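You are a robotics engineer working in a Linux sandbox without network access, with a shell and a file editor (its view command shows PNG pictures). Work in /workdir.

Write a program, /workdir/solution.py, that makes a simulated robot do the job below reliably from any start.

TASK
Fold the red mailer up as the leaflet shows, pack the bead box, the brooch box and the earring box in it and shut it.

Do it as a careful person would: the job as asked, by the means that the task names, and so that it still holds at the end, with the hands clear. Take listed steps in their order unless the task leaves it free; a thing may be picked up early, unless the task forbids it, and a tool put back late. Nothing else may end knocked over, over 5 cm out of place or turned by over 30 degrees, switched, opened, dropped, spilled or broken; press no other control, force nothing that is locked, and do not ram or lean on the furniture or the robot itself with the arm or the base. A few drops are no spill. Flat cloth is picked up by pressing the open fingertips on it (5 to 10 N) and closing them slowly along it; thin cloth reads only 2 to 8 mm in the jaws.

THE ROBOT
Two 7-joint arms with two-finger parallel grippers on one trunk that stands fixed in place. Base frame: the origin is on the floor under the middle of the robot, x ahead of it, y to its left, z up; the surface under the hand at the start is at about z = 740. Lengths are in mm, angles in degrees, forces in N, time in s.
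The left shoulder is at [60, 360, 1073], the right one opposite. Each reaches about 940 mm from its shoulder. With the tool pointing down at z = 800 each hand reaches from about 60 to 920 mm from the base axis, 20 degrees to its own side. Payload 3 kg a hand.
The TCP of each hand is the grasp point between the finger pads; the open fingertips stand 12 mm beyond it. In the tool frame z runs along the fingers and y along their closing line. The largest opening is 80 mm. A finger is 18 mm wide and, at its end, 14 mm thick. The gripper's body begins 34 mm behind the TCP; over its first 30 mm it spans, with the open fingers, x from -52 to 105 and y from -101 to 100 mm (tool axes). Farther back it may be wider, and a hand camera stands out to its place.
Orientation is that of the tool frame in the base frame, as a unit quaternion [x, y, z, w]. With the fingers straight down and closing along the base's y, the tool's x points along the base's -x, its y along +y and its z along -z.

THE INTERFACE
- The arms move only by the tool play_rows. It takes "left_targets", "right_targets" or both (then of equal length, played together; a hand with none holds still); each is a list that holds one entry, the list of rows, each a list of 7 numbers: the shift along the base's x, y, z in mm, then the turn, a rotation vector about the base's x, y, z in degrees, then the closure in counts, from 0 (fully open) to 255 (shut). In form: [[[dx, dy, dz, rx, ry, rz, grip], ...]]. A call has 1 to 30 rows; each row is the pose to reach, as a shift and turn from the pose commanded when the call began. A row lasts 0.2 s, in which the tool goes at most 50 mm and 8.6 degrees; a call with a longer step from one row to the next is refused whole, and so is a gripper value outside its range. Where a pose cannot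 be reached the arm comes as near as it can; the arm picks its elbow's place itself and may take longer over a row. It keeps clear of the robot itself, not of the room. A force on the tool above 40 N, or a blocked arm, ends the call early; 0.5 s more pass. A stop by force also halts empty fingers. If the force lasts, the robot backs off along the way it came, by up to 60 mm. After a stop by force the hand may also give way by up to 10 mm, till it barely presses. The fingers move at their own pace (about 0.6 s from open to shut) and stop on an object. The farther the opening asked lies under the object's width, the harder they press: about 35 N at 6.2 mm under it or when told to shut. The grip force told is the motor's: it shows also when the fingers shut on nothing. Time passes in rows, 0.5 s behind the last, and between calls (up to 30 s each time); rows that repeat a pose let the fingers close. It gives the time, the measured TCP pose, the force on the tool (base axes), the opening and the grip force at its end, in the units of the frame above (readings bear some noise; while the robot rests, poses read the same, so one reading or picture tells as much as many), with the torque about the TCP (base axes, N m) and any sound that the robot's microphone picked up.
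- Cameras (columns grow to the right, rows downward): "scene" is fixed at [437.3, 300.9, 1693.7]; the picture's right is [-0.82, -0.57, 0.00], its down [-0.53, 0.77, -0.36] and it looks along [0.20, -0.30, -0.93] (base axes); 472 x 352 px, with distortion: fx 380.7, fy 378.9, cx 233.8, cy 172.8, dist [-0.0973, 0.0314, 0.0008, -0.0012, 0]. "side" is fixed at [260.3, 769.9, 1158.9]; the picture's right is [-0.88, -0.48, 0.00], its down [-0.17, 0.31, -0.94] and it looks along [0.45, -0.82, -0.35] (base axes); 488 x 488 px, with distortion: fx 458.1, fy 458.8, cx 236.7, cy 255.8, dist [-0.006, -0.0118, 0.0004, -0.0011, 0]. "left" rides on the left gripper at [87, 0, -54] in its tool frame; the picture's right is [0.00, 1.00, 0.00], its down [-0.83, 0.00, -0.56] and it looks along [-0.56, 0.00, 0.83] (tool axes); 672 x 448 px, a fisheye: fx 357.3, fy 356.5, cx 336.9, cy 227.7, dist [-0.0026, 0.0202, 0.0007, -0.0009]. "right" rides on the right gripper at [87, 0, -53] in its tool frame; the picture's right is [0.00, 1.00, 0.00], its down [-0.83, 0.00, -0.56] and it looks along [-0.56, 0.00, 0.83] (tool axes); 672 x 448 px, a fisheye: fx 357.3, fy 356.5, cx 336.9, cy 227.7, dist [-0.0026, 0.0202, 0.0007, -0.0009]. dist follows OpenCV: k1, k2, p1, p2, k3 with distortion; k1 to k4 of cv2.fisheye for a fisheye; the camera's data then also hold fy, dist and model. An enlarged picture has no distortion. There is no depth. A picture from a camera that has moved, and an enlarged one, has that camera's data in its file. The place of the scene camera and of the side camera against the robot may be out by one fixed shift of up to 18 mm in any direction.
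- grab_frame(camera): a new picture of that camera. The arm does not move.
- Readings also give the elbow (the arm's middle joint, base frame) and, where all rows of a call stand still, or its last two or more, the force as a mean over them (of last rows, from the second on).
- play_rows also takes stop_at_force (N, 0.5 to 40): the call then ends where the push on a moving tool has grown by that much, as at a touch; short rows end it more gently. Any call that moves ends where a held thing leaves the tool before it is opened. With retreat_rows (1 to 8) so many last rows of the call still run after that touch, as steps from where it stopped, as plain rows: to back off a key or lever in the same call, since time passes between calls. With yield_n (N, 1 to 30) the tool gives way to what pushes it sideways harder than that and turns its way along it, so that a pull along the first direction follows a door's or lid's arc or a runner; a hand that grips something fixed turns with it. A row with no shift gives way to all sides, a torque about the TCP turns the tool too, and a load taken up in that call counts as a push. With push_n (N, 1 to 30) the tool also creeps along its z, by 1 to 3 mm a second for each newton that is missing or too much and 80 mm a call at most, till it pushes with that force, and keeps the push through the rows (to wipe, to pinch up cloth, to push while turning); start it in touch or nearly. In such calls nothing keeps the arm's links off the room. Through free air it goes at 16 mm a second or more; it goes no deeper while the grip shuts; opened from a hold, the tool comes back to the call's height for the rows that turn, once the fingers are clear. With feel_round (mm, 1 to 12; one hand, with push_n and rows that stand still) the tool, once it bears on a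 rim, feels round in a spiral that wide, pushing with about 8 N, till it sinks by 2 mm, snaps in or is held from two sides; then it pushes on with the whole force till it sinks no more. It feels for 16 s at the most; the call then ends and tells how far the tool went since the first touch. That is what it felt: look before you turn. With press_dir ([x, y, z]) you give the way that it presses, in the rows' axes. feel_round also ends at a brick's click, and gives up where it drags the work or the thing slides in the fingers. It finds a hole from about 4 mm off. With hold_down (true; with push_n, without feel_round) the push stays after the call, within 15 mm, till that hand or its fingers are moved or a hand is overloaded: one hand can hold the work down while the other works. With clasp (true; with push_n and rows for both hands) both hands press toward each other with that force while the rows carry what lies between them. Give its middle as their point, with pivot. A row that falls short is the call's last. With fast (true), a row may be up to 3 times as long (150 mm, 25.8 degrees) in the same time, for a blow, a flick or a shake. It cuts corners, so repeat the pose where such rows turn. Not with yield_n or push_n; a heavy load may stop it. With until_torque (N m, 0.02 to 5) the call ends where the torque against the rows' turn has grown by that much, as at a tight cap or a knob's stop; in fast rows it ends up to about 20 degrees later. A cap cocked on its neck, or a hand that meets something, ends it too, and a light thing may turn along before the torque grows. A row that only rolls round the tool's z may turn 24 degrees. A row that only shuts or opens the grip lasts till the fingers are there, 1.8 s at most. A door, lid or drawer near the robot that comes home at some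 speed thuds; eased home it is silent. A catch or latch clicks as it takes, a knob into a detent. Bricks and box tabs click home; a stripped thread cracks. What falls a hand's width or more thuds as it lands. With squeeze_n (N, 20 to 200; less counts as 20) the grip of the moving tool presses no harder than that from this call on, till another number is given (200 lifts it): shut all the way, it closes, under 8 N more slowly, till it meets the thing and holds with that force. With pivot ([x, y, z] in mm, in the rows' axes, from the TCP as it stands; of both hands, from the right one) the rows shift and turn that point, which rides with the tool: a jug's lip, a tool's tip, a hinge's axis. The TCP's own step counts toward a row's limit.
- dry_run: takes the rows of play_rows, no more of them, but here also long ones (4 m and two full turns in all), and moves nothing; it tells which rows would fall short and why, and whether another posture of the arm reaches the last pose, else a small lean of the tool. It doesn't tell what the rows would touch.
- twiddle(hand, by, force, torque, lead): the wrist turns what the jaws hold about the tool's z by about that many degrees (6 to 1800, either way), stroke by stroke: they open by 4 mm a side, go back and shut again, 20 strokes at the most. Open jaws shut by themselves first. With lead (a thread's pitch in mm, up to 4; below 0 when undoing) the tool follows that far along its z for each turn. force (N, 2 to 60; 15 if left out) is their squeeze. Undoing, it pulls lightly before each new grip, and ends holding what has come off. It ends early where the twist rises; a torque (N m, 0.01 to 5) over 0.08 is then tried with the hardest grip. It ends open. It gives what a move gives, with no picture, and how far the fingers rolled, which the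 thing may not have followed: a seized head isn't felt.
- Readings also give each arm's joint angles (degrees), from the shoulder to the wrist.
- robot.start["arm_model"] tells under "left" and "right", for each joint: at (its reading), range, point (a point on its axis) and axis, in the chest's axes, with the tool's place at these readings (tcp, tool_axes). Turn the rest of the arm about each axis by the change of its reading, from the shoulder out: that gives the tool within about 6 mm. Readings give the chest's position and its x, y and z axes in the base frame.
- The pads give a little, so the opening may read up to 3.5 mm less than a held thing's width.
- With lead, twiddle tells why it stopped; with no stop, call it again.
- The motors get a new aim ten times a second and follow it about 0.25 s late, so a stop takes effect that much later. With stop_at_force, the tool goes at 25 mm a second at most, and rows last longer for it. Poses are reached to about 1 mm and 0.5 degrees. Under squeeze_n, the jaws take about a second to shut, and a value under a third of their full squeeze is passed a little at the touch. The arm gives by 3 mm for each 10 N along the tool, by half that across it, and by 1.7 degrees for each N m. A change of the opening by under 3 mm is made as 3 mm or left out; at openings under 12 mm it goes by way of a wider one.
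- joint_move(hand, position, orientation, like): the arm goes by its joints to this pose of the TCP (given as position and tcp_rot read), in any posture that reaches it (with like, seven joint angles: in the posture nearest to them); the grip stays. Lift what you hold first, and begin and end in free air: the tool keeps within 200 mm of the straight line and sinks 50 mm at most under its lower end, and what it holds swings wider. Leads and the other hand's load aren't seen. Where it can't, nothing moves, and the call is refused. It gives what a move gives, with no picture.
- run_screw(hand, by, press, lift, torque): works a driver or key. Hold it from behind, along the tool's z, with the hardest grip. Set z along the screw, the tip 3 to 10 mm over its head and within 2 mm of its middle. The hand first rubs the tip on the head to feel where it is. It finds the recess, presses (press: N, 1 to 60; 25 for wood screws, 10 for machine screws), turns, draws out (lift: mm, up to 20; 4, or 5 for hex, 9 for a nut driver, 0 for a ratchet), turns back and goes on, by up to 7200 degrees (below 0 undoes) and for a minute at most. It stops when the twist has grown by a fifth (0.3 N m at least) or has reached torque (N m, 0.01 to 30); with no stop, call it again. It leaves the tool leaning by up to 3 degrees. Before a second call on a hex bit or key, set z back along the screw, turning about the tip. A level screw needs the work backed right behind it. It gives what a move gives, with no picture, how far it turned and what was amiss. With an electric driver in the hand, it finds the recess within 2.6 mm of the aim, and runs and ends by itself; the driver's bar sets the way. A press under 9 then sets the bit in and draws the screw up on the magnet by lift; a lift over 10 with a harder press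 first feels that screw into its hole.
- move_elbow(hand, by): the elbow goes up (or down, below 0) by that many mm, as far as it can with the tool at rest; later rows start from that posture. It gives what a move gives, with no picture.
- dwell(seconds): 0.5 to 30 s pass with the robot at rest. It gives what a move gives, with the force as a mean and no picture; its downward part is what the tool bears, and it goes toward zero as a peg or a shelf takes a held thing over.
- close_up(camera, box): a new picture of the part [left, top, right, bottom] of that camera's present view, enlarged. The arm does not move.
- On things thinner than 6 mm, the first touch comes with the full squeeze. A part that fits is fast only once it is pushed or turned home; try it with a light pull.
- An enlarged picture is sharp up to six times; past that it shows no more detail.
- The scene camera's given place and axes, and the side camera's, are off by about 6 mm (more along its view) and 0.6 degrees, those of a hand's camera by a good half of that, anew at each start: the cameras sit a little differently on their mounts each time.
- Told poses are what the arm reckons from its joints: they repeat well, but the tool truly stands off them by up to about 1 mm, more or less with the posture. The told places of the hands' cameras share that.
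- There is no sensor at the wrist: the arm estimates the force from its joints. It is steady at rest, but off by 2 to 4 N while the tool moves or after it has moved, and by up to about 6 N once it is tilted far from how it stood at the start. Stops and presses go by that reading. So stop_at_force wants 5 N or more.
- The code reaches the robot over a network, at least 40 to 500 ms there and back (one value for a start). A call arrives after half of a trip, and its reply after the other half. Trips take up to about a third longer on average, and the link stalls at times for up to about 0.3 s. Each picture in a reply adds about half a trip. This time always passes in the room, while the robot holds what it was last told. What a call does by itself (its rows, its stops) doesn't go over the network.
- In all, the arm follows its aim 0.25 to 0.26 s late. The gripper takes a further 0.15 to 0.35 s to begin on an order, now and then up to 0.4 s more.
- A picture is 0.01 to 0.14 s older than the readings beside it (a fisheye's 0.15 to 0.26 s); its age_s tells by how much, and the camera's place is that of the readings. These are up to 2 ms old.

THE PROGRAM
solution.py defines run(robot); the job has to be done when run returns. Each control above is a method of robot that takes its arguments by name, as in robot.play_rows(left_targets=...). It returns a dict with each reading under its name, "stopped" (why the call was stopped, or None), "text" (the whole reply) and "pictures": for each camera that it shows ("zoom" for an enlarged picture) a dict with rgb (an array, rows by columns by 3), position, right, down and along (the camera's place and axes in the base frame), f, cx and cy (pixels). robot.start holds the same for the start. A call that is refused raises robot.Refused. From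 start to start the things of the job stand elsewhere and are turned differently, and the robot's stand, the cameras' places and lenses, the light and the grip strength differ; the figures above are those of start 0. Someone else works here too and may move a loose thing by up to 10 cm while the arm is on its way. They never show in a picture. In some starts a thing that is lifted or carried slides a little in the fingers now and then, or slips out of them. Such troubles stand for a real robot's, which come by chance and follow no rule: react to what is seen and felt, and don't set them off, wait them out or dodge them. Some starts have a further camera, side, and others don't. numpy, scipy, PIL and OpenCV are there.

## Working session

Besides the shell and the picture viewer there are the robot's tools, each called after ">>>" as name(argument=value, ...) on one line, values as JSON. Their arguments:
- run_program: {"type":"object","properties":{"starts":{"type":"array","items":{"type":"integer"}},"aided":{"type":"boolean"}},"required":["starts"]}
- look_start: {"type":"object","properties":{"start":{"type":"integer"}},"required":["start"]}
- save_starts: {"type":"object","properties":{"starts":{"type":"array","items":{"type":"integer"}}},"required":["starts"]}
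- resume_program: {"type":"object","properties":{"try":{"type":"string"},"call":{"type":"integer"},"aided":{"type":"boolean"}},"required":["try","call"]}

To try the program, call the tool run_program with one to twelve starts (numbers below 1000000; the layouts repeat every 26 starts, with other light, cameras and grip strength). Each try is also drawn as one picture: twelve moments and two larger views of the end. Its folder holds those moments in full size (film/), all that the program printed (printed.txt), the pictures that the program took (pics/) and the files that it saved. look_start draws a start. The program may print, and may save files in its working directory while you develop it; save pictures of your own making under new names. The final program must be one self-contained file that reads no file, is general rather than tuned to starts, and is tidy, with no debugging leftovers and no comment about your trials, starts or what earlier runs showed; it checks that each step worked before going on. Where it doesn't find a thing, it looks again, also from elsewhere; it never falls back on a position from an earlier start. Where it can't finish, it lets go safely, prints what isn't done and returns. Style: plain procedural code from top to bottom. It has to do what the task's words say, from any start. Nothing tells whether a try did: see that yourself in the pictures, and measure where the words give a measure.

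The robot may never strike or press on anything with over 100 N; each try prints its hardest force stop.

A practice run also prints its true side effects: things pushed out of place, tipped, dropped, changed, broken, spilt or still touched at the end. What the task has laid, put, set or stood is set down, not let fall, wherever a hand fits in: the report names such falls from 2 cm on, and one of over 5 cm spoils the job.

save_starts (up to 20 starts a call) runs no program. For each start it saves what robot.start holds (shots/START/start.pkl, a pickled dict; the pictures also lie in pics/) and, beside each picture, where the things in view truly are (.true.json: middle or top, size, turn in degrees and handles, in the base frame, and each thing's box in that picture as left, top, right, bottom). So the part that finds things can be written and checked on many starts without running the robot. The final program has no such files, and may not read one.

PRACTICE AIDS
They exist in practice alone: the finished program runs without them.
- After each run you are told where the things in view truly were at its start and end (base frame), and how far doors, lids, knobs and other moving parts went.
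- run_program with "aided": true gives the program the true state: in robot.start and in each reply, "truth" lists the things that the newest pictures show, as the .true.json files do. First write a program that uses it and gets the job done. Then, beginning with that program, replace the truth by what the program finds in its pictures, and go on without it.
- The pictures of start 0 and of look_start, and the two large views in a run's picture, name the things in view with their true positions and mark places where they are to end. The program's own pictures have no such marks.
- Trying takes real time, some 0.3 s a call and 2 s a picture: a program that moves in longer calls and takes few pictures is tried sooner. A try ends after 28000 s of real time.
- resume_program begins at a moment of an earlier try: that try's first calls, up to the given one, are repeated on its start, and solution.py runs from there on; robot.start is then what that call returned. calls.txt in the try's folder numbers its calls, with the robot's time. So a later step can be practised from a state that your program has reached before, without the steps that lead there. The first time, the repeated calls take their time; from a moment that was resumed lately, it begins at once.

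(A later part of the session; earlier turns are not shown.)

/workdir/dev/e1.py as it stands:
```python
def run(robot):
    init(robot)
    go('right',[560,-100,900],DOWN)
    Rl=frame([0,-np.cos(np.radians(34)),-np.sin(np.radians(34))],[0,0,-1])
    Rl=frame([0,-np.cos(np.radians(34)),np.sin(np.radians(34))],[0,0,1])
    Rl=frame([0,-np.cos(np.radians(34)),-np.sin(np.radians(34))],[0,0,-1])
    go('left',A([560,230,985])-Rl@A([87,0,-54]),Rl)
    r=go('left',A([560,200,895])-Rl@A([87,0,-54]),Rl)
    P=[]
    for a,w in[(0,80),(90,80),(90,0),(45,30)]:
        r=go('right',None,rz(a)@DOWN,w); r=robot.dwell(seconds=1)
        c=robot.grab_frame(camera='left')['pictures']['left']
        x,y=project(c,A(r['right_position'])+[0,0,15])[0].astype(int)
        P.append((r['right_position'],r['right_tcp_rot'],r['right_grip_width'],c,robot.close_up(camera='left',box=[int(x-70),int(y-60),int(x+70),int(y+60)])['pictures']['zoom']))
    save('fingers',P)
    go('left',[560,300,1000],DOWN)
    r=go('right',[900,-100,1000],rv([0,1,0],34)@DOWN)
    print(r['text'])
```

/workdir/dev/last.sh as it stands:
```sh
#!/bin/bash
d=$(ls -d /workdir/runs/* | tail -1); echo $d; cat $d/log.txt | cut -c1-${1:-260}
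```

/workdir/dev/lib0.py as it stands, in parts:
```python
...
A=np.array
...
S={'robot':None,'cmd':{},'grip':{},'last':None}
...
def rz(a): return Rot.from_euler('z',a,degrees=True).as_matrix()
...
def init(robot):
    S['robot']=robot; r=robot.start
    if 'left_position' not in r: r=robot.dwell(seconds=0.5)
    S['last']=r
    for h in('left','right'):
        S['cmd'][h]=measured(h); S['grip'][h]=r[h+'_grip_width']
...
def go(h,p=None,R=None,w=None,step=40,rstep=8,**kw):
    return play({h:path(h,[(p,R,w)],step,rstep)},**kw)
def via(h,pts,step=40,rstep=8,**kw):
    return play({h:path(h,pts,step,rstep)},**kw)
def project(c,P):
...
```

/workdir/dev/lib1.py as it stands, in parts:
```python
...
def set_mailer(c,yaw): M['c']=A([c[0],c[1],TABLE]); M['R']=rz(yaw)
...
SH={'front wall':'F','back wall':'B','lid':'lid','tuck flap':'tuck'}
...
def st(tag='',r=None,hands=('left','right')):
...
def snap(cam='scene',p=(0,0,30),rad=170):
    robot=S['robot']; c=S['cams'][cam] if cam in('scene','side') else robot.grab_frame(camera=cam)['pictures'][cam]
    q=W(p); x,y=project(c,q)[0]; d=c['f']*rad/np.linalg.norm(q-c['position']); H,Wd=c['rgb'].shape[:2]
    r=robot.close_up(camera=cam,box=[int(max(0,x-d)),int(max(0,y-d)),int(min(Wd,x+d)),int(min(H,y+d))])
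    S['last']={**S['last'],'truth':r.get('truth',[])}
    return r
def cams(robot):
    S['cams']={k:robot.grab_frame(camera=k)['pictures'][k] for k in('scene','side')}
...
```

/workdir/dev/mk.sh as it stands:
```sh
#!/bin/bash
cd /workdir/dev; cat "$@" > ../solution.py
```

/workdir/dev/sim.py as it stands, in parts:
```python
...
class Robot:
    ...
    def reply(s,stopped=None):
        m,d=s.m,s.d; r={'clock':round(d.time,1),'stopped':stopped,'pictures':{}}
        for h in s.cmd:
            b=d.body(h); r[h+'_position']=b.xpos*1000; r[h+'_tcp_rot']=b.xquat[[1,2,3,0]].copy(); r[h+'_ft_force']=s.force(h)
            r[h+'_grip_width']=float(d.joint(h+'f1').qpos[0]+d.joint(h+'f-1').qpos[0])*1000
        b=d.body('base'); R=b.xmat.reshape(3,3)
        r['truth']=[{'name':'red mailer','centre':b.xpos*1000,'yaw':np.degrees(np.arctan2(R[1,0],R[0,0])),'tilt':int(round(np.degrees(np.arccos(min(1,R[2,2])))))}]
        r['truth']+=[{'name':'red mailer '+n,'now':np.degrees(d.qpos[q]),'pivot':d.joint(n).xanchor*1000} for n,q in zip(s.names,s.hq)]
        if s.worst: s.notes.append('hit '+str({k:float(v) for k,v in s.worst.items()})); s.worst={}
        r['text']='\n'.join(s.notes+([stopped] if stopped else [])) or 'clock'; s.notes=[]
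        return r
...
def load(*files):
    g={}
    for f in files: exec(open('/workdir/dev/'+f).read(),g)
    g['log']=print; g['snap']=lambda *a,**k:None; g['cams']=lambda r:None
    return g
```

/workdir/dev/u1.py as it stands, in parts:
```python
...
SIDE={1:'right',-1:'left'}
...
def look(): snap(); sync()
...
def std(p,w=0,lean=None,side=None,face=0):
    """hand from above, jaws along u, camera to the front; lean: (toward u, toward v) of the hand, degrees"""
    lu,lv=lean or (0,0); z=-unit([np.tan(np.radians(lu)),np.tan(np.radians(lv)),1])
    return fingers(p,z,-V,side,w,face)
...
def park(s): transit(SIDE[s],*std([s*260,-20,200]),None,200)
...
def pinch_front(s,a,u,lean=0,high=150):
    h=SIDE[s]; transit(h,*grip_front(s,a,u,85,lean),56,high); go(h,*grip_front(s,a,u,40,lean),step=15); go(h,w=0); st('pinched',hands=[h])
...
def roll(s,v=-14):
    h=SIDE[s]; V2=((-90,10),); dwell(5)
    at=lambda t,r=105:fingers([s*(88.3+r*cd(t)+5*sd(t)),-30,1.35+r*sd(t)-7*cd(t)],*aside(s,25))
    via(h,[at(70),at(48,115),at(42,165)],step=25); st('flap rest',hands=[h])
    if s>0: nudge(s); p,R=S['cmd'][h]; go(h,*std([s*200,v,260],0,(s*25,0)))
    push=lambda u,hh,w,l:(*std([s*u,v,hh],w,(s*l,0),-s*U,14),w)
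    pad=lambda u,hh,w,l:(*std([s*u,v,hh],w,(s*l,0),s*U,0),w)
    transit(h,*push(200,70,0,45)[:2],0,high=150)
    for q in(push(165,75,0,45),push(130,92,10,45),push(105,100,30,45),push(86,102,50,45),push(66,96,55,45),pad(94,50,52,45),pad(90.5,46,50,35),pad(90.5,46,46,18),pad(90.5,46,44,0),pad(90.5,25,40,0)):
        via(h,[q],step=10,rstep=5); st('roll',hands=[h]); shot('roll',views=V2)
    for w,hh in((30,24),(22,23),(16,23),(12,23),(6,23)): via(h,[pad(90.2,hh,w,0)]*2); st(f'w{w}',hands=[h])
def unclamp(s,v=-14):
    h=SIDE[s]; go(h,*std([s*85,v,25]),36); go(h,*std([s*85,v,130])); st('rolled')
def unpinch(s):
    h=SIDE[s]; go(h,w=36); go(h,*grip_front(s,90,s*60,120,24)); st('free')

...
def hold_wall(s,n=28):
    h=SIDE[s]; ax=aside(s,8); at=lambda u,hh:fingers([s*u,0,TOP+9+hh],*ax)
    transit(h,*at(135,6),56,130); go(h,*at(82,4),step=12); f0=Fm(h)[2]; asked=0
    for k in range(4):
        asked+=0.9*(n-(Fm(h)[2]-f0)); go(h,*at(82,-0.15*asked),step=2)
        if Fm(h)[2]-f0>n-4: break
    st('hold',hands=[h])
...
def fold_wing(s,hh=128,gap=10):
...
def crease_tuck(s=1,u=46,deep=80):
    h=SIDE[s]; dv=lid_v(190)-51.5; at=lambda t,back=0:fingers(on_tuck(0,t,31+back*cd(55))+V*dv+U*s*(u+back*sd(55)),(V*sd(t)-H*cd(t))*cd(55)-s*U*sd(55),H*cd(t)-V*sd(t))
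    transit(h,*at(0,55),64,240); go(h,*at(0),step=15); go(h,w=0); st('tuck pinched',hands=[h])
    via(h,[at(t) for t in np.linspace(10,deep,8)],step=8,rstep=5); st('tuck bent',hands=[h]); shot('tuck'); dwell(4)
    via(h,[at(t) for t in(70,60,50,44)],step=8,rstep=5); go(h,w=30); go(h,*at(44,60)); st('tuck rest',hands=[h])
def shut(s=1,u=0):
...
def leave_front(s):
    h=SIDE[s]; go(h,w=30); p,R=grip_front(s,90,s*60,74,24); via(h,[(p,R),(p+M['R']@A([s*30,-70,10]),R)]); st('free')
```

View /workdir/runs/025_start9/film.png

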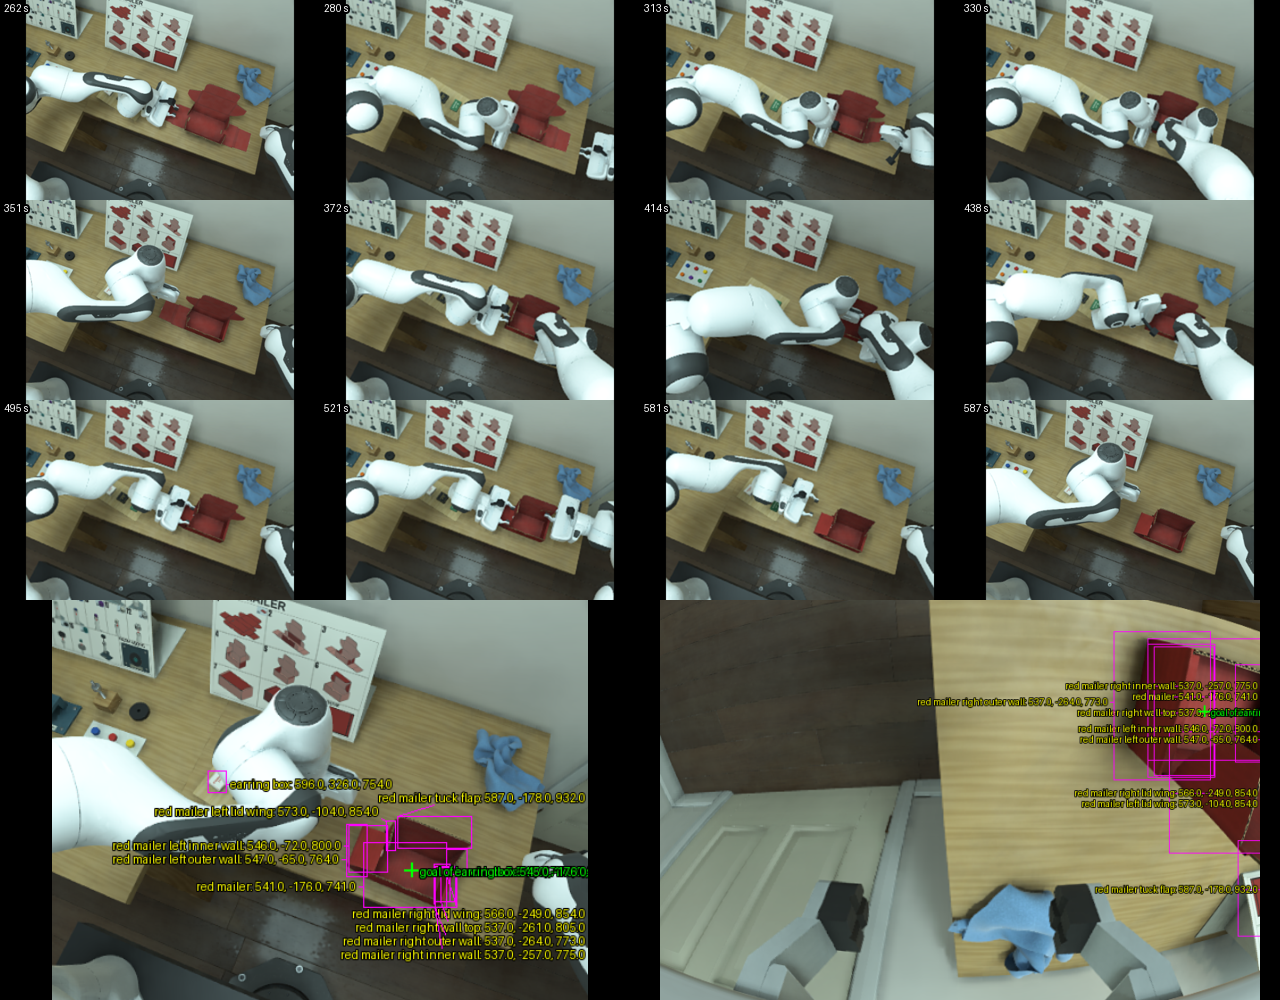

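```bash
cd /workdir/dev; python3 - <<'E'
s=open('u1.py').read()
s=s.replace("""    for w,hh in((30,24),(22,23),(16,23),(12,23),(6,23)): via(h,[pad(90.2,hh,w,0)]*2); st(f'w{w}',hands=[h])
""","""    seat(s)
def seat(s,v=-14):
    h=SIDE[s]; pad=lambda hh,w:(*std([s*90.6,v,hh],w,(0,0),s*U,0),w)
    for w,hh in((30,22),(26,17.5),(20,17.5),(15,17.5),(10,17.5),(6,17.5),(14,19),(14,15)):
        r=via(h,[pad(hh,w)]*2,step=3); snap('side'); st(f'w{w}',hands=[h])
        if 'click' in r['text']: break
""")
s=s.replace("go(h,*std([s*85,v,25]),36); go(h,*std([s*85,v,130])); st('rolled')","go(h,*std([s*85,v,25]),30); via(h,[std([s*85,v,76]),std([s*180,v,100],0,(s*25,0))]); st('rolled')")
open('u1.py','w').write(s)
E
cat > e8.py <<'E'
def run(robot):
    init(robot); cams(robot); set_mailer((588,-170),-92); S['grip']['right']=0
    seat(-1); unclamp(-1); park(-1); unpinch(1); park(1); look(); st('walls done')
    for k in list(SH):
        if 'ear' in k or 'outer' in k or 'top' in k or 'inner' in k: del SH[k]
    pinch_front(1,90,60,24); crease_tuck(-1); fold_wing(-1); leave_front(1); park(1); park(-1); look(); st('half'); hold_wall(-1); fold_wing(1); shut(1); park(1); park(-1); look(); st('end')
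E
./mk.sh lib0.py lib1.py u1.py e8.py
```

```text
(no output)
```

>>> resume_program(try="025_start9", call=197, aided=true)

```text
start 9: the program ran to its end; ended at 590 s after 104 calls; force stops 0; side effects: none; picture: runs/026_start9/film.png
truly, at the start (base frame, mm): red mailer middle [593.0, -130.0, 741.0], turned -87.0 degrees; bead box middle [564.0, 173.0, 754.0], turned 173.0 degrees; red mailer inside top [597.0, -130.0, 743.0], turned -87.0 degrees; brooch box middle [580.0, 250.0, 754.0], turned 168.0 degrees; earring box middle [596.0, 326.0, 754.0], turned 164.0 degrees; red mailer right back ear middle [680.0, -234.0, 741.0], turned to 0.0 degrees (shut 90.0, open 0.0); red mailer right outer wall middle [599.0, -250.0, 741.0], turned to -0.0 degrees (shut 90.0, open 0.0); red mailer back wall middle [677.0, -126.0, 741.0], turned to -0.0 degrees (shut 90.0, open 0.0); red mailer right wall top middle [601.0, -285.0, 741.0], turned to -0.0 degrees (shut 90.0, open 0.0); red mailer right inner wall middle [603.0, -319.0, 741.0], turned to -0.0 degrees (shut 90.0, open 0.0); red mailer right lid wing middle [762.0, -222.0, 741.0], turned to 0.0 degrees (shut 90.0, open 0.0); red mailer right front ear middle [517.0, -242.0, 741.0], turned to -0.0 degrees (shut 90.0, open 0.0); red mailer lid middle [758.0, -122.0, 741.0], turned to -0.0 degrees (shut 90.0, open 0.0); red mailer front wall middle [511.0, -134.0, 741.0], turned to 0.0 degrees (shut 90.0, open 0.0); red mailer left back ear middle [670.0, -19.0, 741.0], turned to 0.0 degrees (shut 90.0, open 0.0); red mailer left outer wall middle [588.0, -10.0, 741.0], turned to -0.0 degrees (shut 90.0, open 0.0)
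truly, at the end (base frame, mm): red mailer middle [589.0, -172.0, 742.0], turned -94.0 degrees; bead box middle [564.0, 173.0, 754.0], turned 173.0 degrees; red mailer inside top [593.0, -172.0, 743.0], turned -94.0 degrees; brooch box middle [580.0, 250.0, 754.0], turned 168.0 degrees; earring box middle [596.0, 326.0, 754.0], turned 164.0 degrees; red mailer right wall top middle [582.0, -257.0, 805.0], turned to 83.4 degrees (shut 90.0, open 0.0); red mailer left wall top middle [595.0, -87.0, 804.0], turned to 94.8 degrees (shut 90.0, open 0.0); red mailer right outer wall middle [582.0, -260.0, 773.0], turned to 89.6 degrees (shut 90.0, open 0.0); red mailer right inner wall middle [583.0, -253.0, 775.0], turned to 95.9 degrees (shut 90.0, open 0.0); red mailer right back ear middle [611.0, -259.0, 771.0], turned to 89.5 degrees (shut 90.0, open 0.0); red mailer right lid wing middle [585.0, -244.0, 781.0], turned to 102.4 degrees (shut 90.0, open 0.0); red mailer left outer wall middle [595.0, -84.0, 773.0], turned to 89.6 degrees (shut 90.0, open 0.0); red mailer left front ear middle [566.0, -85.0, 772.0], turned to 89.4 degrees (shut 90.0, open 0.0); red mailer left inner wall middle [595.0, -91.0, 773.0], turned to 84.5 degrees (shut 90.0, open 0.0); red mailer left lid wing middle [595.0, -99.0, 780.0], turned to 98.0 degrees (shut 90.0, open 0.0); red mailer left back ear middle [623.0, -89.0, 771.0], turned to 89.5 degrees (shut 90.0, open 0.0)
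truly, parts that move: red mailer right back ear turns from 90 (shut) to 0 (open) degrees: 0 at the start, 0 to 89.5 on the way, 89.5 at the end; red mailer right outer wall turns from 90 (shut) to 0 (open) degrees: -0 at the start, -0 to 89.6 on the way, 89.6 at the end; red mailer back wall turns from 90 (shut) to 0 (open) degrees: -0 at the start, -0 to 91.2 on the way, 91 at the end; red mailer right wall top turns from 90 (shut) to 0 (open) degrees: -0 at the start, -0 to 84.9 on the way, 83.4 at the end; red mailer right inner wall turns from 90 (shut) to 0 (open) degrees: -0 at the start, -0 to 95.9 on the way, 95.9 at the end; red mailer right lid wing turns from 90 (shut) to 0 (open) degrees: 0 at the start, -0.7 to 172 on the way, 102.4 at the end; red mailer right front ear turns from 90 (shut) to 0 (open) degrees: -0 at the start, -0 to -0 on the way, -0 at the end; red mailer lid turns from 90 (shut) to 0 (open) degrees: -0 at the start, -0.2 to 90.6 on the way, 90.6 at the end
```

```bash
cd /workdir/dev; ./last.sh 170
```

```text
/workdir/runs/026_start9
w30 t402 l:-75,-14,23 F0,-0,1 w30  M0,0,2 y-92 F=90 B=88 Lfe=90 Lbe=90 Lo=90 Lt=99 Li=54 Rbe=89 Ro=90 Rt=85 Ri=95
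w26 t404 l:-77,-13,21 F-0,-1,6 w25  M1,1,2 y-92 F=90 B=88 Lfe=90 Lbe=90 Lo=90 Lt=99 Li=61 Rbe=89 Ro=90 Rt=85 Ri=95
w20 t406 l:-80,-13,21 F1,-3,7 w23  M-0,1,1 y-92 F=90 B=88 Lfe=89 Lbe=89 Lo=90 Lt=92 Li=71 Rbe=89 Ro=90 Rt=85 Ri=94
w15 t407 l:-81,-13,21 F2,-0,5 w19  M-0,1,1 y-92 F=90 B=88 Lfe=90 Lbe=89 Lo=90 Lt=81 Li=86 Rbe=89 Ro=90 Rt=85 Ri=94
w10 t410 l:-84,-13,22 F2,-1,5 w14  M-0,1,2 y-92 F=90 B=88 Lfe=90 Lbe=90 Lo=90 Lt=71 Li=102 Rbe=89 Ro=90 Rt=85 Ri=94
w6 t411 l:-87,-13,22 F3,1,5 w9  M-0,1,2 y-92 F=89 Lfe=90 Lbe=90 Lo=90 Lt=74 Li=107 Rbe=89 Ro=90 Rt=85 Ri=95
  ! 412.9 heard: click
w14 t413 l:-84,-13,20 F-1,-0,4 w14  M1,1,2 y-92 F=89 B=89 Lfe=90 Lbe=90 Lo=90 Lt=85 Li=95 Rbe=89 Ro=90 Rt=85 Ri=95
rolled t417 l:-180,-13,100 F-0,-0,-2 w30 r:60,-51,43 F-1,1,0 w3  M1,1,2 y-92 F=89 B=89 Lfe=89 Lo=90 Lt=85 Rbe=89 Ro=90 Rt=85 Ri=95
free t422 l:-259,-19,199 F1,-0,-2 w30 r:60,-51,121 F-2,1,0 w36  M1,1,1 y-92 F=89 B=89 Lfe=89 Lt=85 Rbe=89 Ro=90 Rt=85 Ri=95
walls done t426 l:-260,-20,200 F-1,-1,-1 w30 r:260,-21,200 F-2,0,-0 w36  M0,0,1 y-92 Lfe=89 Lbe=89 Lo=90 Lt=85 Li=94 Rbe=89 Ro=90 Rt=85 Ri=95
pinched t433 r:60,-51,41 F-1,2,1 w3  M1,0,2 y-92 F=90 B=89
tuck pinched t441 l:-45,54,194 F-2,-0,-2 w3  M1,0,2 y-92 F=90 B=89
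tuck bent t447 l:-45,24,169 F-3,-1,2 w3  M1,1,2 y-93 F=90 B=89 tuck=79
tuck rest t457 l:-94,9,210 F-1,-0,-2 w30  M0,-1,2 y-92 F=90 B=90 tuck=44
wing t465 l:-78,24,127 F-4,1,-3 w0  M1,0,2 y-92 F=90 Lw=91
wing shut t470 l:-45,48,128 F-3,-2,-4 w11  M0,0,3 y-92 F=90 tuck=44 Lw=166
wing rest t481 l:-149,39,128 F-0,-0,-3 w42  M0,0,3 y-92 F=90 B=90 Lw=98
free t484 l:-149,39,127 F-1,-2,-3 w42 r:90,-121,85 F-2,0,1 w30  M0,0,1 y-92 F=90 Lw=98
half t493 l:-260,-20,200 F2,-1,-1 w42 r:260,-20,201 F-2,-1,1 w30  M-0,0,1 y-92 Lw=98
hold t506 l:-80,1,73 F-3,-3,17 w55  M-0,0,1 y-92 F=90 B=90 tuck=44 Lw=98
wing t517 r:79,23,129 F7,3,0 w0  M-0,0,2 y-92 Lw=98 Rw=89
wing shut t522 r:45,49,129 F3,3,0 w9  M-0,1,2 y-92 tuck=43 Lw=100 Rw=172
wing rest t533 r:150,39,128 F0,3,1 w42  M-0,1,1 y-92 F=90 B=90 Lw=98 Rw=103
k0 t544 r:1,62,198 F-3,-0,1 w64  M-0,1,1 y-92 F=90 B=90 tuck=45 Lw=98 Rw=103
k1 t545 r:-0,51,181 F0,-0,4 w64  M-0,1,1 y-92 F=90 B=90 tuck=66 Lw=98 Rw=103
k2 t547 r:-0,48,167 F-2,0,6 w65  M-0,1,1 y-92 F=90 B=90 tuck=85 Lw=98 Rw=103
k3 t548 r:-0,49,158 F-1,-1,7 w65  M-0,1,1 y-92 F=90 B=90 tuck=101 Lw=98 Rw=103
k4 t550 r:-0,34,151 F0,1,4 w47  M-0,1,1 y-92 F=90 B=90 lid=8 tuck=108 Lw=98 Rw=103
k5 t552 r:-1,17,142 F-1,1,3 w36  M-0,1,1 y-92 F=90 B=91 lid=13 tuck=113 Lw=100 Rw=103
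  ! 554.1 stopped in row 4 (right hand): the held thing left the tool; the commanded pose is now the measured one
k6 t554 r:-0,-0,129 F-1,1,1 w36  M1,0,1 y-92 F=90 B=91 lid=26 tuck=114 Lw=98 Rw=103
k7 t556 r:-1,-13,109 F-1,1,7 w39  M1,1,1 y-92 F=90 lid=43 tuck=114 Lw=98 Rw=102
k8 t558 r:-1,-18,95 F-2,0,5 w41  M1,3,1 y-92 F=90 lid=54 tuck=110 Lw=98 Rw=102
k9 t560 r:-1,-19,83 F-3,-1,5 w47  M1,4,1 y-91 F=89 lid=63 tuck=107 Lw=98 Rw=102
in t562 r:-0,-25,79 F-2,1,3 w60  M1,4,1 y-92 F=89 lid=67 tuck=105 Lw=98 Rw=102
in t563 r:-0,-32,75 F-2,2,2 w60  M1,0,1 y-93 F=89 lid=75 tuck=102 Lw=98 Rw=102
in t564 r:-1,-37,70 F-2,3,3 w64  M1,-3,1 y-94 F=89 lid=82 tuck=97 Lw=98 Rw=102
down t569 r:-1,-35,68 F-1,0,4 w63  M1,0,1 y-94 F=89 B=91 lid=88 tuck=92 Lw=98 Rw=102
down t570 r:-1,-35,65 F-2,-1,5 w63  M1,0,1 y-94 F=89 B=91 lid=90 tuck=89 Lw=98 Rw=102
eased t576 l:-159,3,84 F-0,-2,-2 w55 r:0,-35,71 F-1,-0,-1 w63  M1,0,2 y-94 F=89 B=91 lid=91 tuck=89 Lw=98 Rw=102
shut t581 l:-159,3,84 F-0,-1,-2 w55 r:-0,-35,149 F-1,1,-1 w63  M1,0,2 y-94 F=89 lid=91 tuck=89 Lw=98 Rw=102
end t590 l:-259,-28,208 F1,-1,-1 w55 r:259,-11,200 F-2,0,1 w63  M-0,0,2 y-94 Lw=98 Rw=102
```

View /workdir/runs/026_start9/film.png

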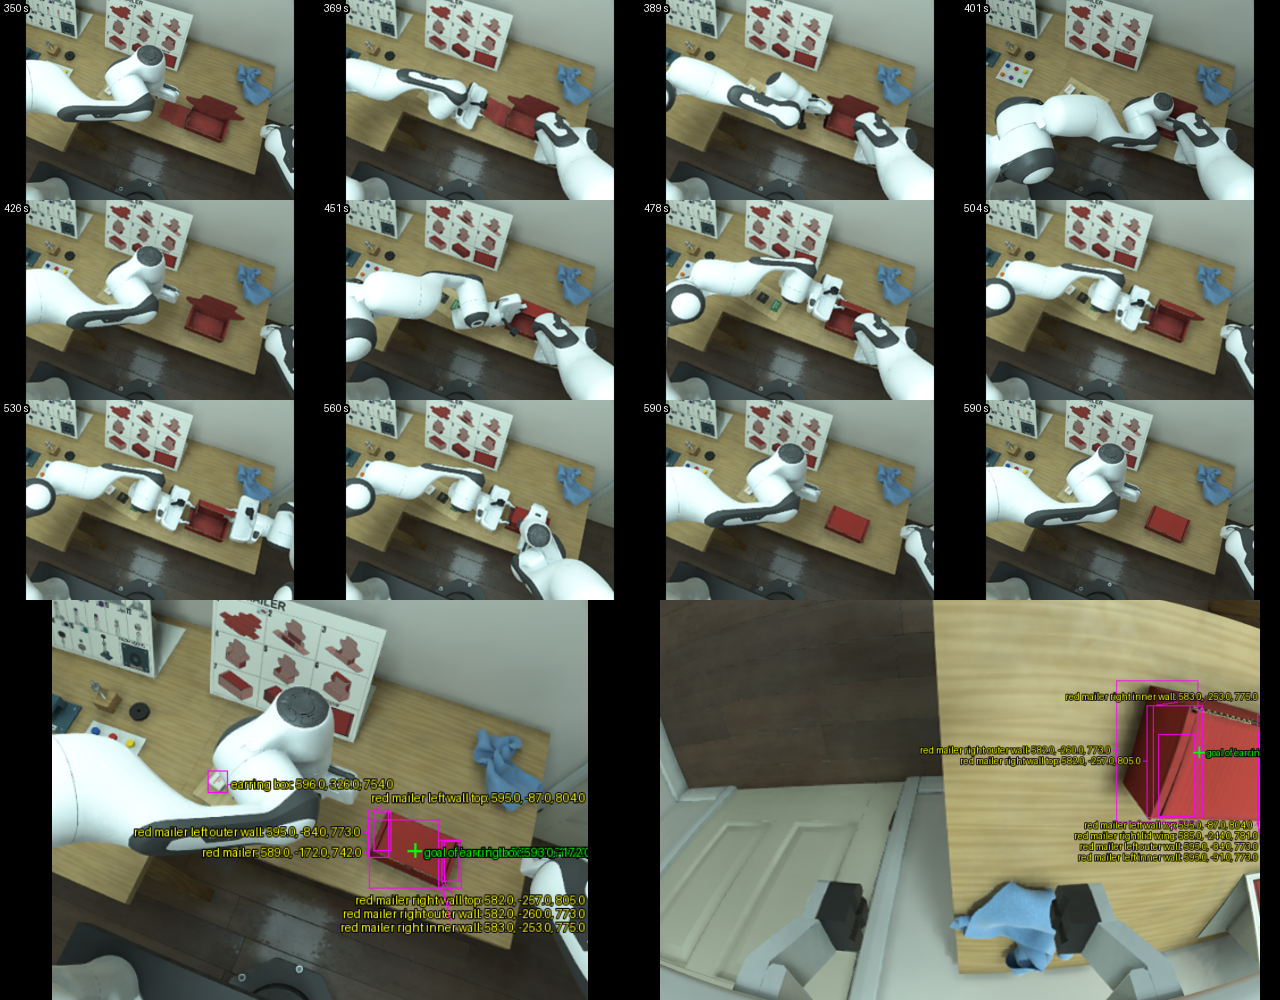

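View /workdir/v/scenes0.png

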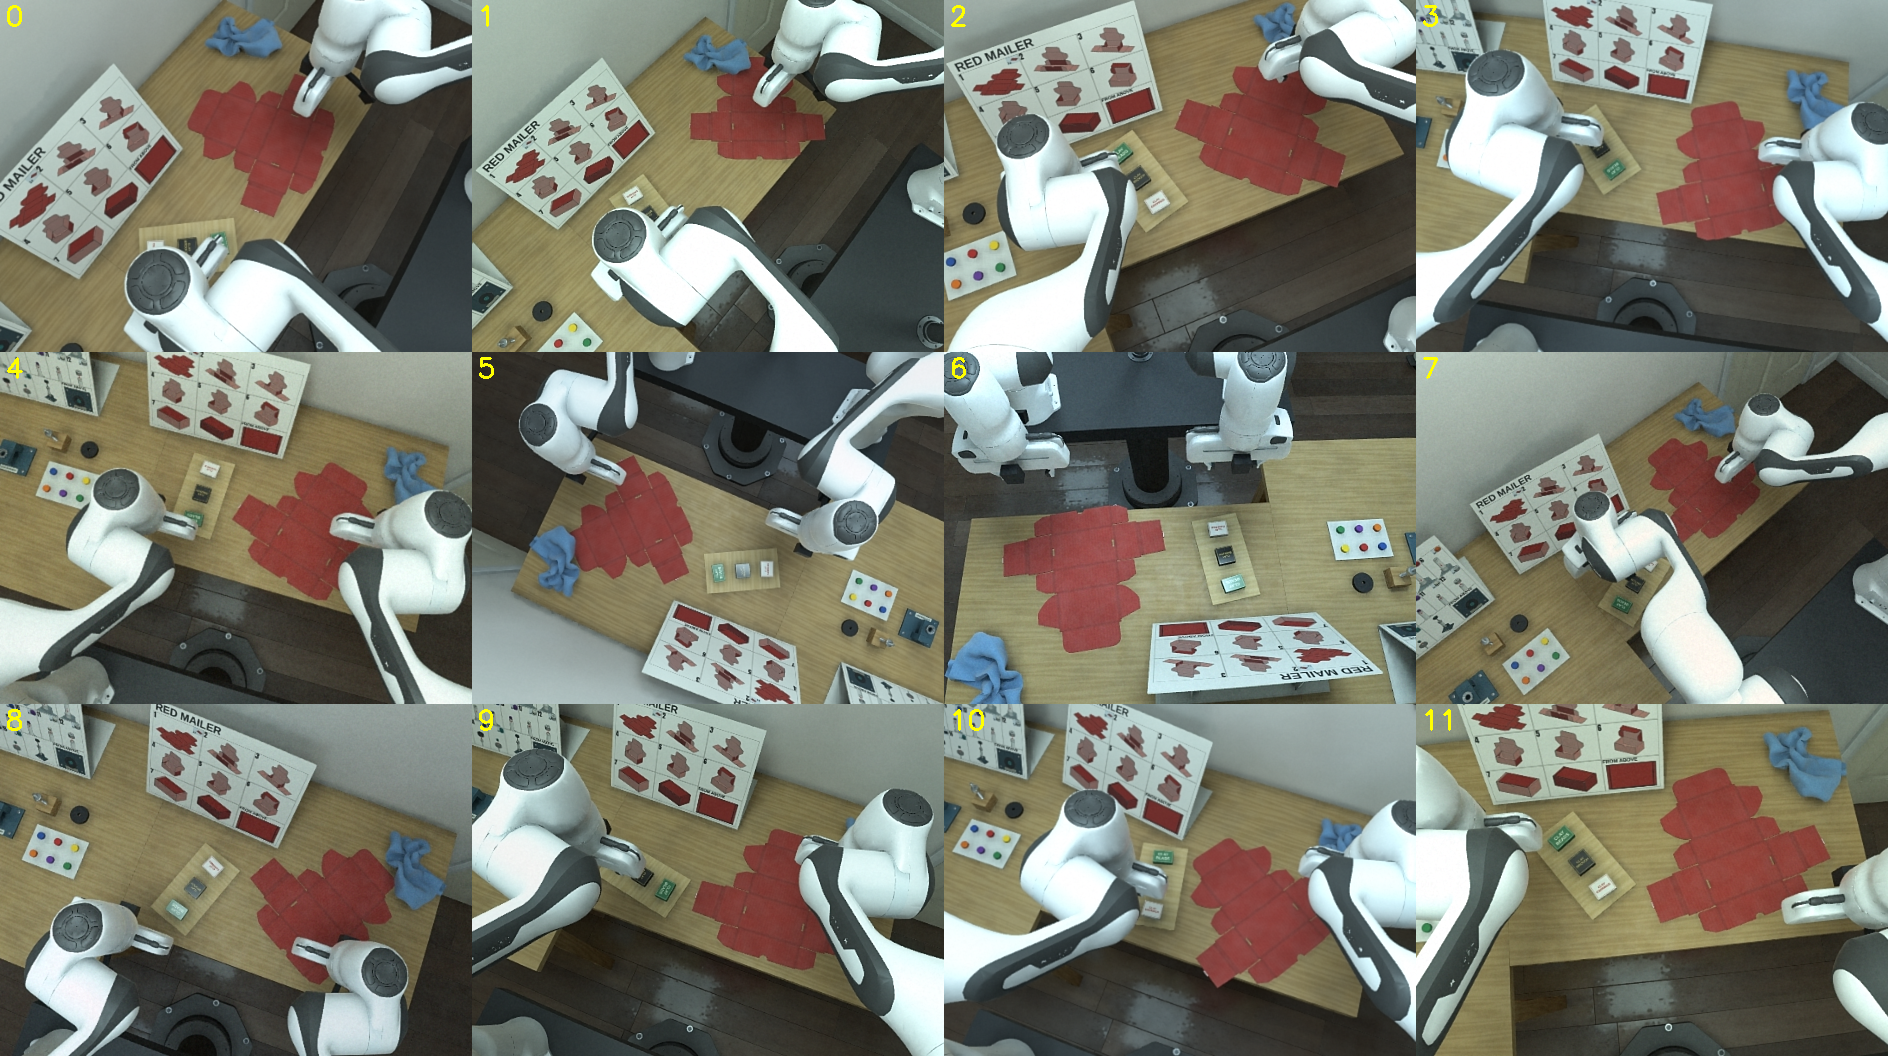

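View /workdir/v/scenes1.png

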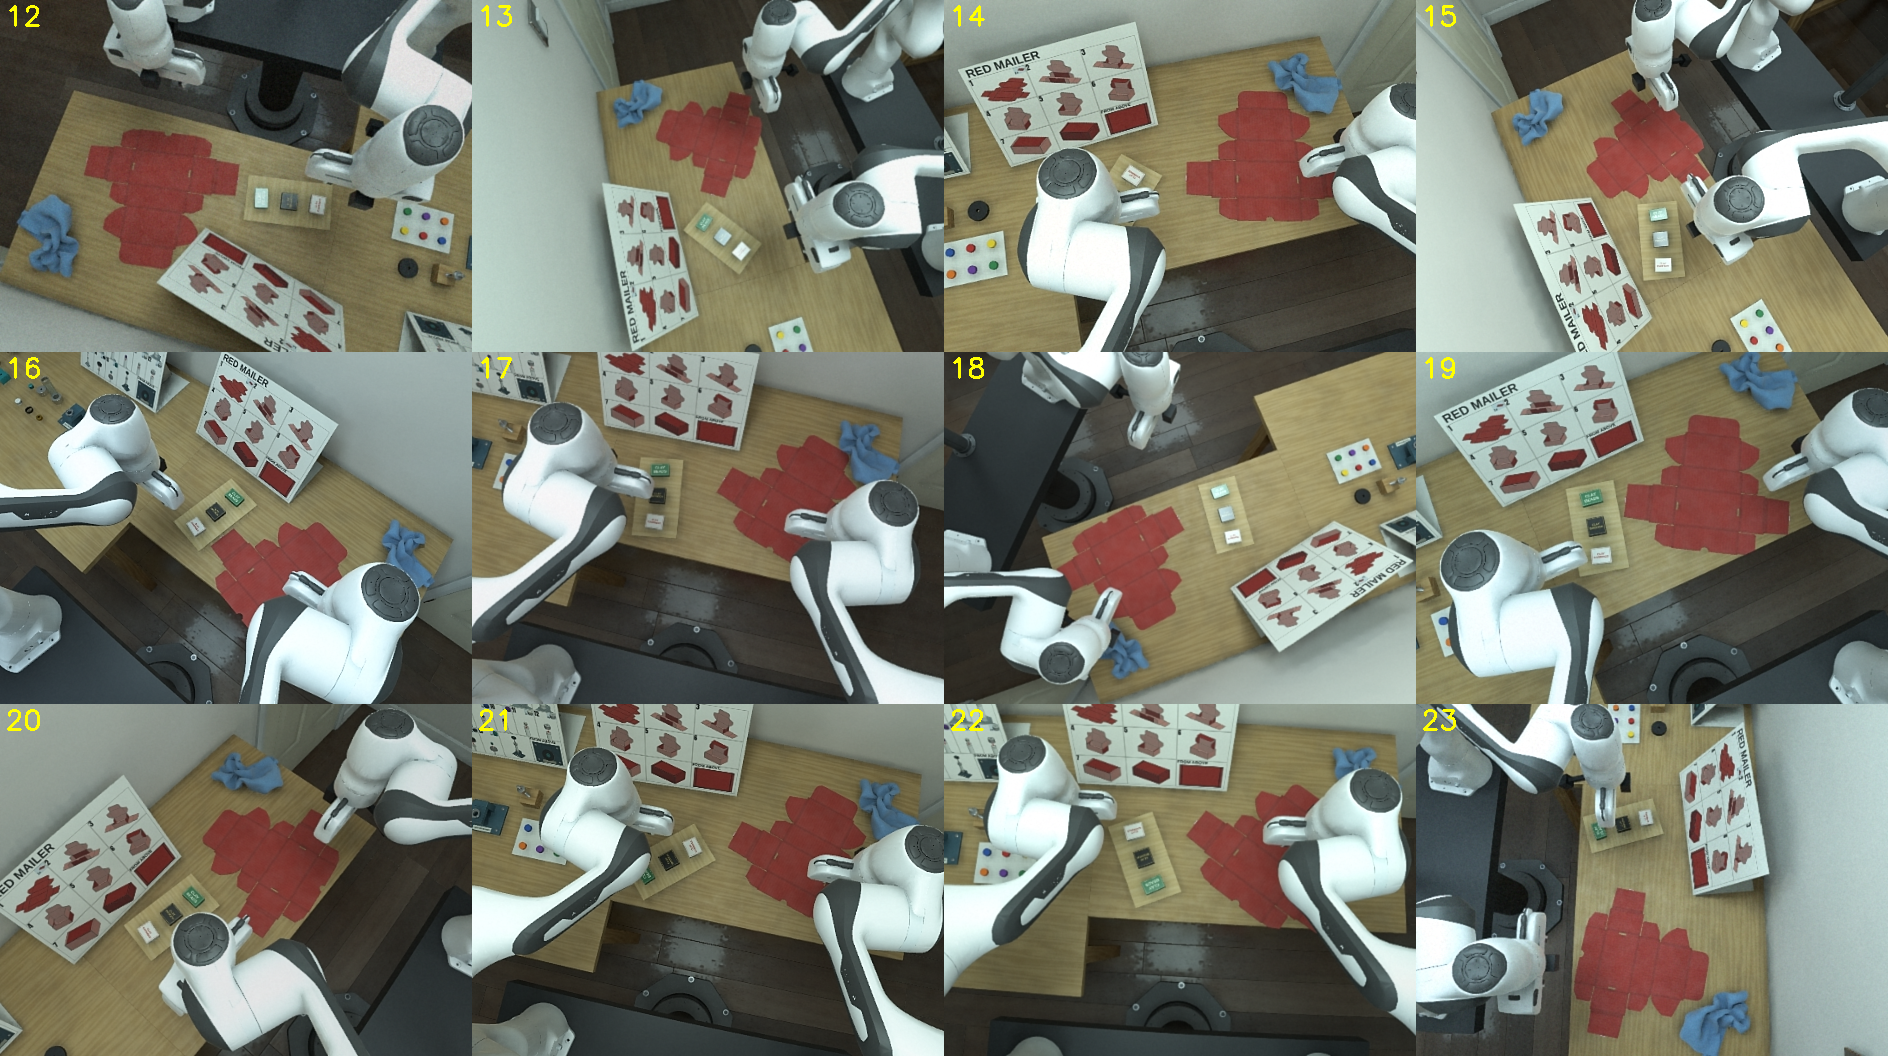

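```bash
cd /workdir/dev; cp u1.py u1_good026.py; cat > top.py <<'E'
from lib0 import *
import glob
I=[]
for k in range(26):
    s=pickle.load(open(f'/workdir/shots/{k}/start.pkl','rb')); c=s['pictures']['scene']
    T={t['name']:t for f in glob.glob(f'/workdir/shots/{k}/pics/*.true.json') for t in (lambda j:j if isinstance(j,list) else j['things'])(json.load(open(f)))}
    Y,X=np.meshgrid(np.arange(400,-650,-3.5),np.arange(1050,300,-3.5))
    q=project(c,np.stack([X,Y,X*0+740],-1)).reshape(*X.shape,2).astype(np.float32)
    im=cv2.remap(np.ascontiguousarray(c['rgb'][...,::-1]),q[...,0],q[...,1],cv2.INTER_LINEAR)
    px=lambda x,y:(int((400-y)/3.5),int((1050-x)/3.5))
    for x in range(400,1001,100): cv2.line(im,px(x,400),px(x,385),(0,255,255))
    P=[px(*(A([585,-170])+rz(-92)[:2,:2]@p)) for p in((-222,-53),(222,-53),(222,53),(-222,53))]; cv2.polylines(im,[A(P)],True,(0,255,255))
    cv2.putText(im,str(k),(3,16),0,0.6,(0,255,255),2); I.append(im)
    m=T['red mailer']; o=f"{k:2d} M{np.round(m['centre']).astype(int).tolist()} {m['yaw']:.0f} side={'side' in s['pictures']:d} "
    for n in('bead box','brooch box','earring box'):
        if n in T: o+=f" {n[:2]}{np.round(T[n]['centre'][:2]).astype(int).tolist()} {T[n]['yaw']:.0f} {T[n]['size'] if k<1 else ''}"
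    print(o,np.round(s['left_position']).astype(int).tolist(),np.round(s['right_position']).astype(int).tolist())
I+=[I[0]*0]*4
cv2.imwrite('/workdir/v/top.png',np.vstack([np.hstack(I[i:i+6]) for i in range(0,30,6)]))
E
python3 top.py
```

```text
 0 M[597, -166, 741] -78 side=1  be[576, 173] 136 [55.0, 36.0, 16.0] br[634, 225] 131 [46.0, 46.0, 16.0] ea[693, 276] 127 [50.0, 40.0, 16.0] [534, 314, 992] [555, -181, 996]
 1 M[610, -168, 742] -139 side=1  be[592, 294] 85  br[669, 280] 80  ea[746, 267] 75  [534, 350, 1062] [575, -135, 1066]
 2 M[618, -208, 741] -133 side=1  be[713, 137] -70  br[638, 116] -75  ea[563, 96] -79  [583, 248, 985] [640, -254, 1040]
 3 M[574, -182, 741] -70 side=1  be[588, 165] 138  br[645, 218] 133  ea[702, 272] 129  [582, 249, 1070] [621, -259, 989]
 4 M[599, -128, 741] -107 side=1  be[586, 202] 94  br[664, 200] 89  ea[742, 199] 84  [516, 244, 973] [598, -216, 1031]
 5 M[635, -174, 742] -131 side=1  be[707, 108] -148  br[671, 177] -152  ea[634, 246] -157  [539, 241, 1035] [587, -301, 1014]
 6 M[558, -170, 741] -83 side=1  be[684, 224] -76  br[607, 211] -81  ea[530, 199] -86  [490, 208, 1027] [488, -224, 1030]
 7 M[633, -189, 741] -87 side=1  be[543, 298] 23  br[567, 224] 18  ea[592, 150] 14  [606, 276, 1050] [572, -185, 1009]
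 8 M[631, -169, 742] -119 side=1  be[544, 204] 75  br[617, 178] 70  ea[691, 152] 66  [470, 244, 1012] [556, -186, 984]
 9 M[593, -130, 741] -87 side=1  be[564, 173] 173  br[580, 250] 168  ea[596, 326] 164  [484, 243, 1081] [641, -204, 1014]
10 M[616, -138, 741] -35 side=1  be[698, 197] -76  br[621, 184] -80  ea[544, 171] -85  [500, 208, 1027] [636, -216, 1022]
11 M[614, -186, 741] -75 side=1  be[735, 225] -51  br[671, 181] -55  ea[606, 137] -60  [606, 290, 1065] [462, -249, 1051]
12 M[620, -257, 741] -82 side=1  be[625, 37] -167  br[614, 115] -172  ea[602, 192] -176  [617, 187, 1081] [468, -251, 1014]
13 M[679, -242, 741] -121 side=1  be[846, 38] -138  br[799, 101] -143  ea[752, 163] -148  [641, 158, 1057] [606, -257, 1024]
14 M[622, -246, 741] -104 side=1  be[590, 209] 53  br[648, 157] 48  ea[706, 105] 43  [529, 162, 1047] [546, -321, 1006]
15 M[539, -205, 741] -79 side=1  be[674, 37] 161  br[705, 108] 157  ea[736, 180] 152  [607, 138, 990] [540, -243, 992]
16 M[541, -120, 741] -103 side=1  be[716, 145] -97  br[640, 160] -102  ea[563, 176] -106  [508, 234, 1022] [498, -244, 1070]
17 M[633, -197, 741] -109 side=1  be[683, 201] -76  br[606, 189] -81  ea[529, 176] -86  [521, 231, 1077] [524, -232, 1047]
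18 M[509, -101, 741] -127 side=1  be[732, 210] 44  br[782, 150] 39  ea[831, 90] 35  [501, 254, 1031] [594, -270, 993]
19 M[600, -183, 741] -120 side=1  be[750, 87] -98  br[674, 105] -103  ea[598, 122] -108  [565, 229, 1031] [553, -339, 983]
20 M[578, -208, 741] -83 side=1  be[727, 42] 176  br[739, 119] 171  ea[751, 196] 167  [522, 176, 998] [519, -250, 1032]
21 M[652, -262, 741] -107 side=1  be[544, 178] 46  br[596, 119] 41  ea[648, 60] 37  [598, 180, 1032] [562, -295, 1072]
22 M[600, -195, 741] -125 side=1  be[542, 91] 118  br[614, 121] 113  ea[686, 151] 108  [648, 253, 986] [604, -234, 1023]
23 M[585, -268, 741] -100 side=1  be[515, 139] 111  br[590, 162] 107  ea[664, 184] 102  [582, 136, 1031] [447, -261, 1046]
24 M[682, -206, 741] -129 side=1  be[711, 175] 62  br[776, 132] 57  ea[841, 90] 52  [599, 167, 1069] [594, -294, 1032]
25 M[627, -218, 742] -134 side=1  be[550, 104] 83  br[627, 88] 78  ea[703, 72] 74  [603, 154, 1036] [539, -320, 1024]
```

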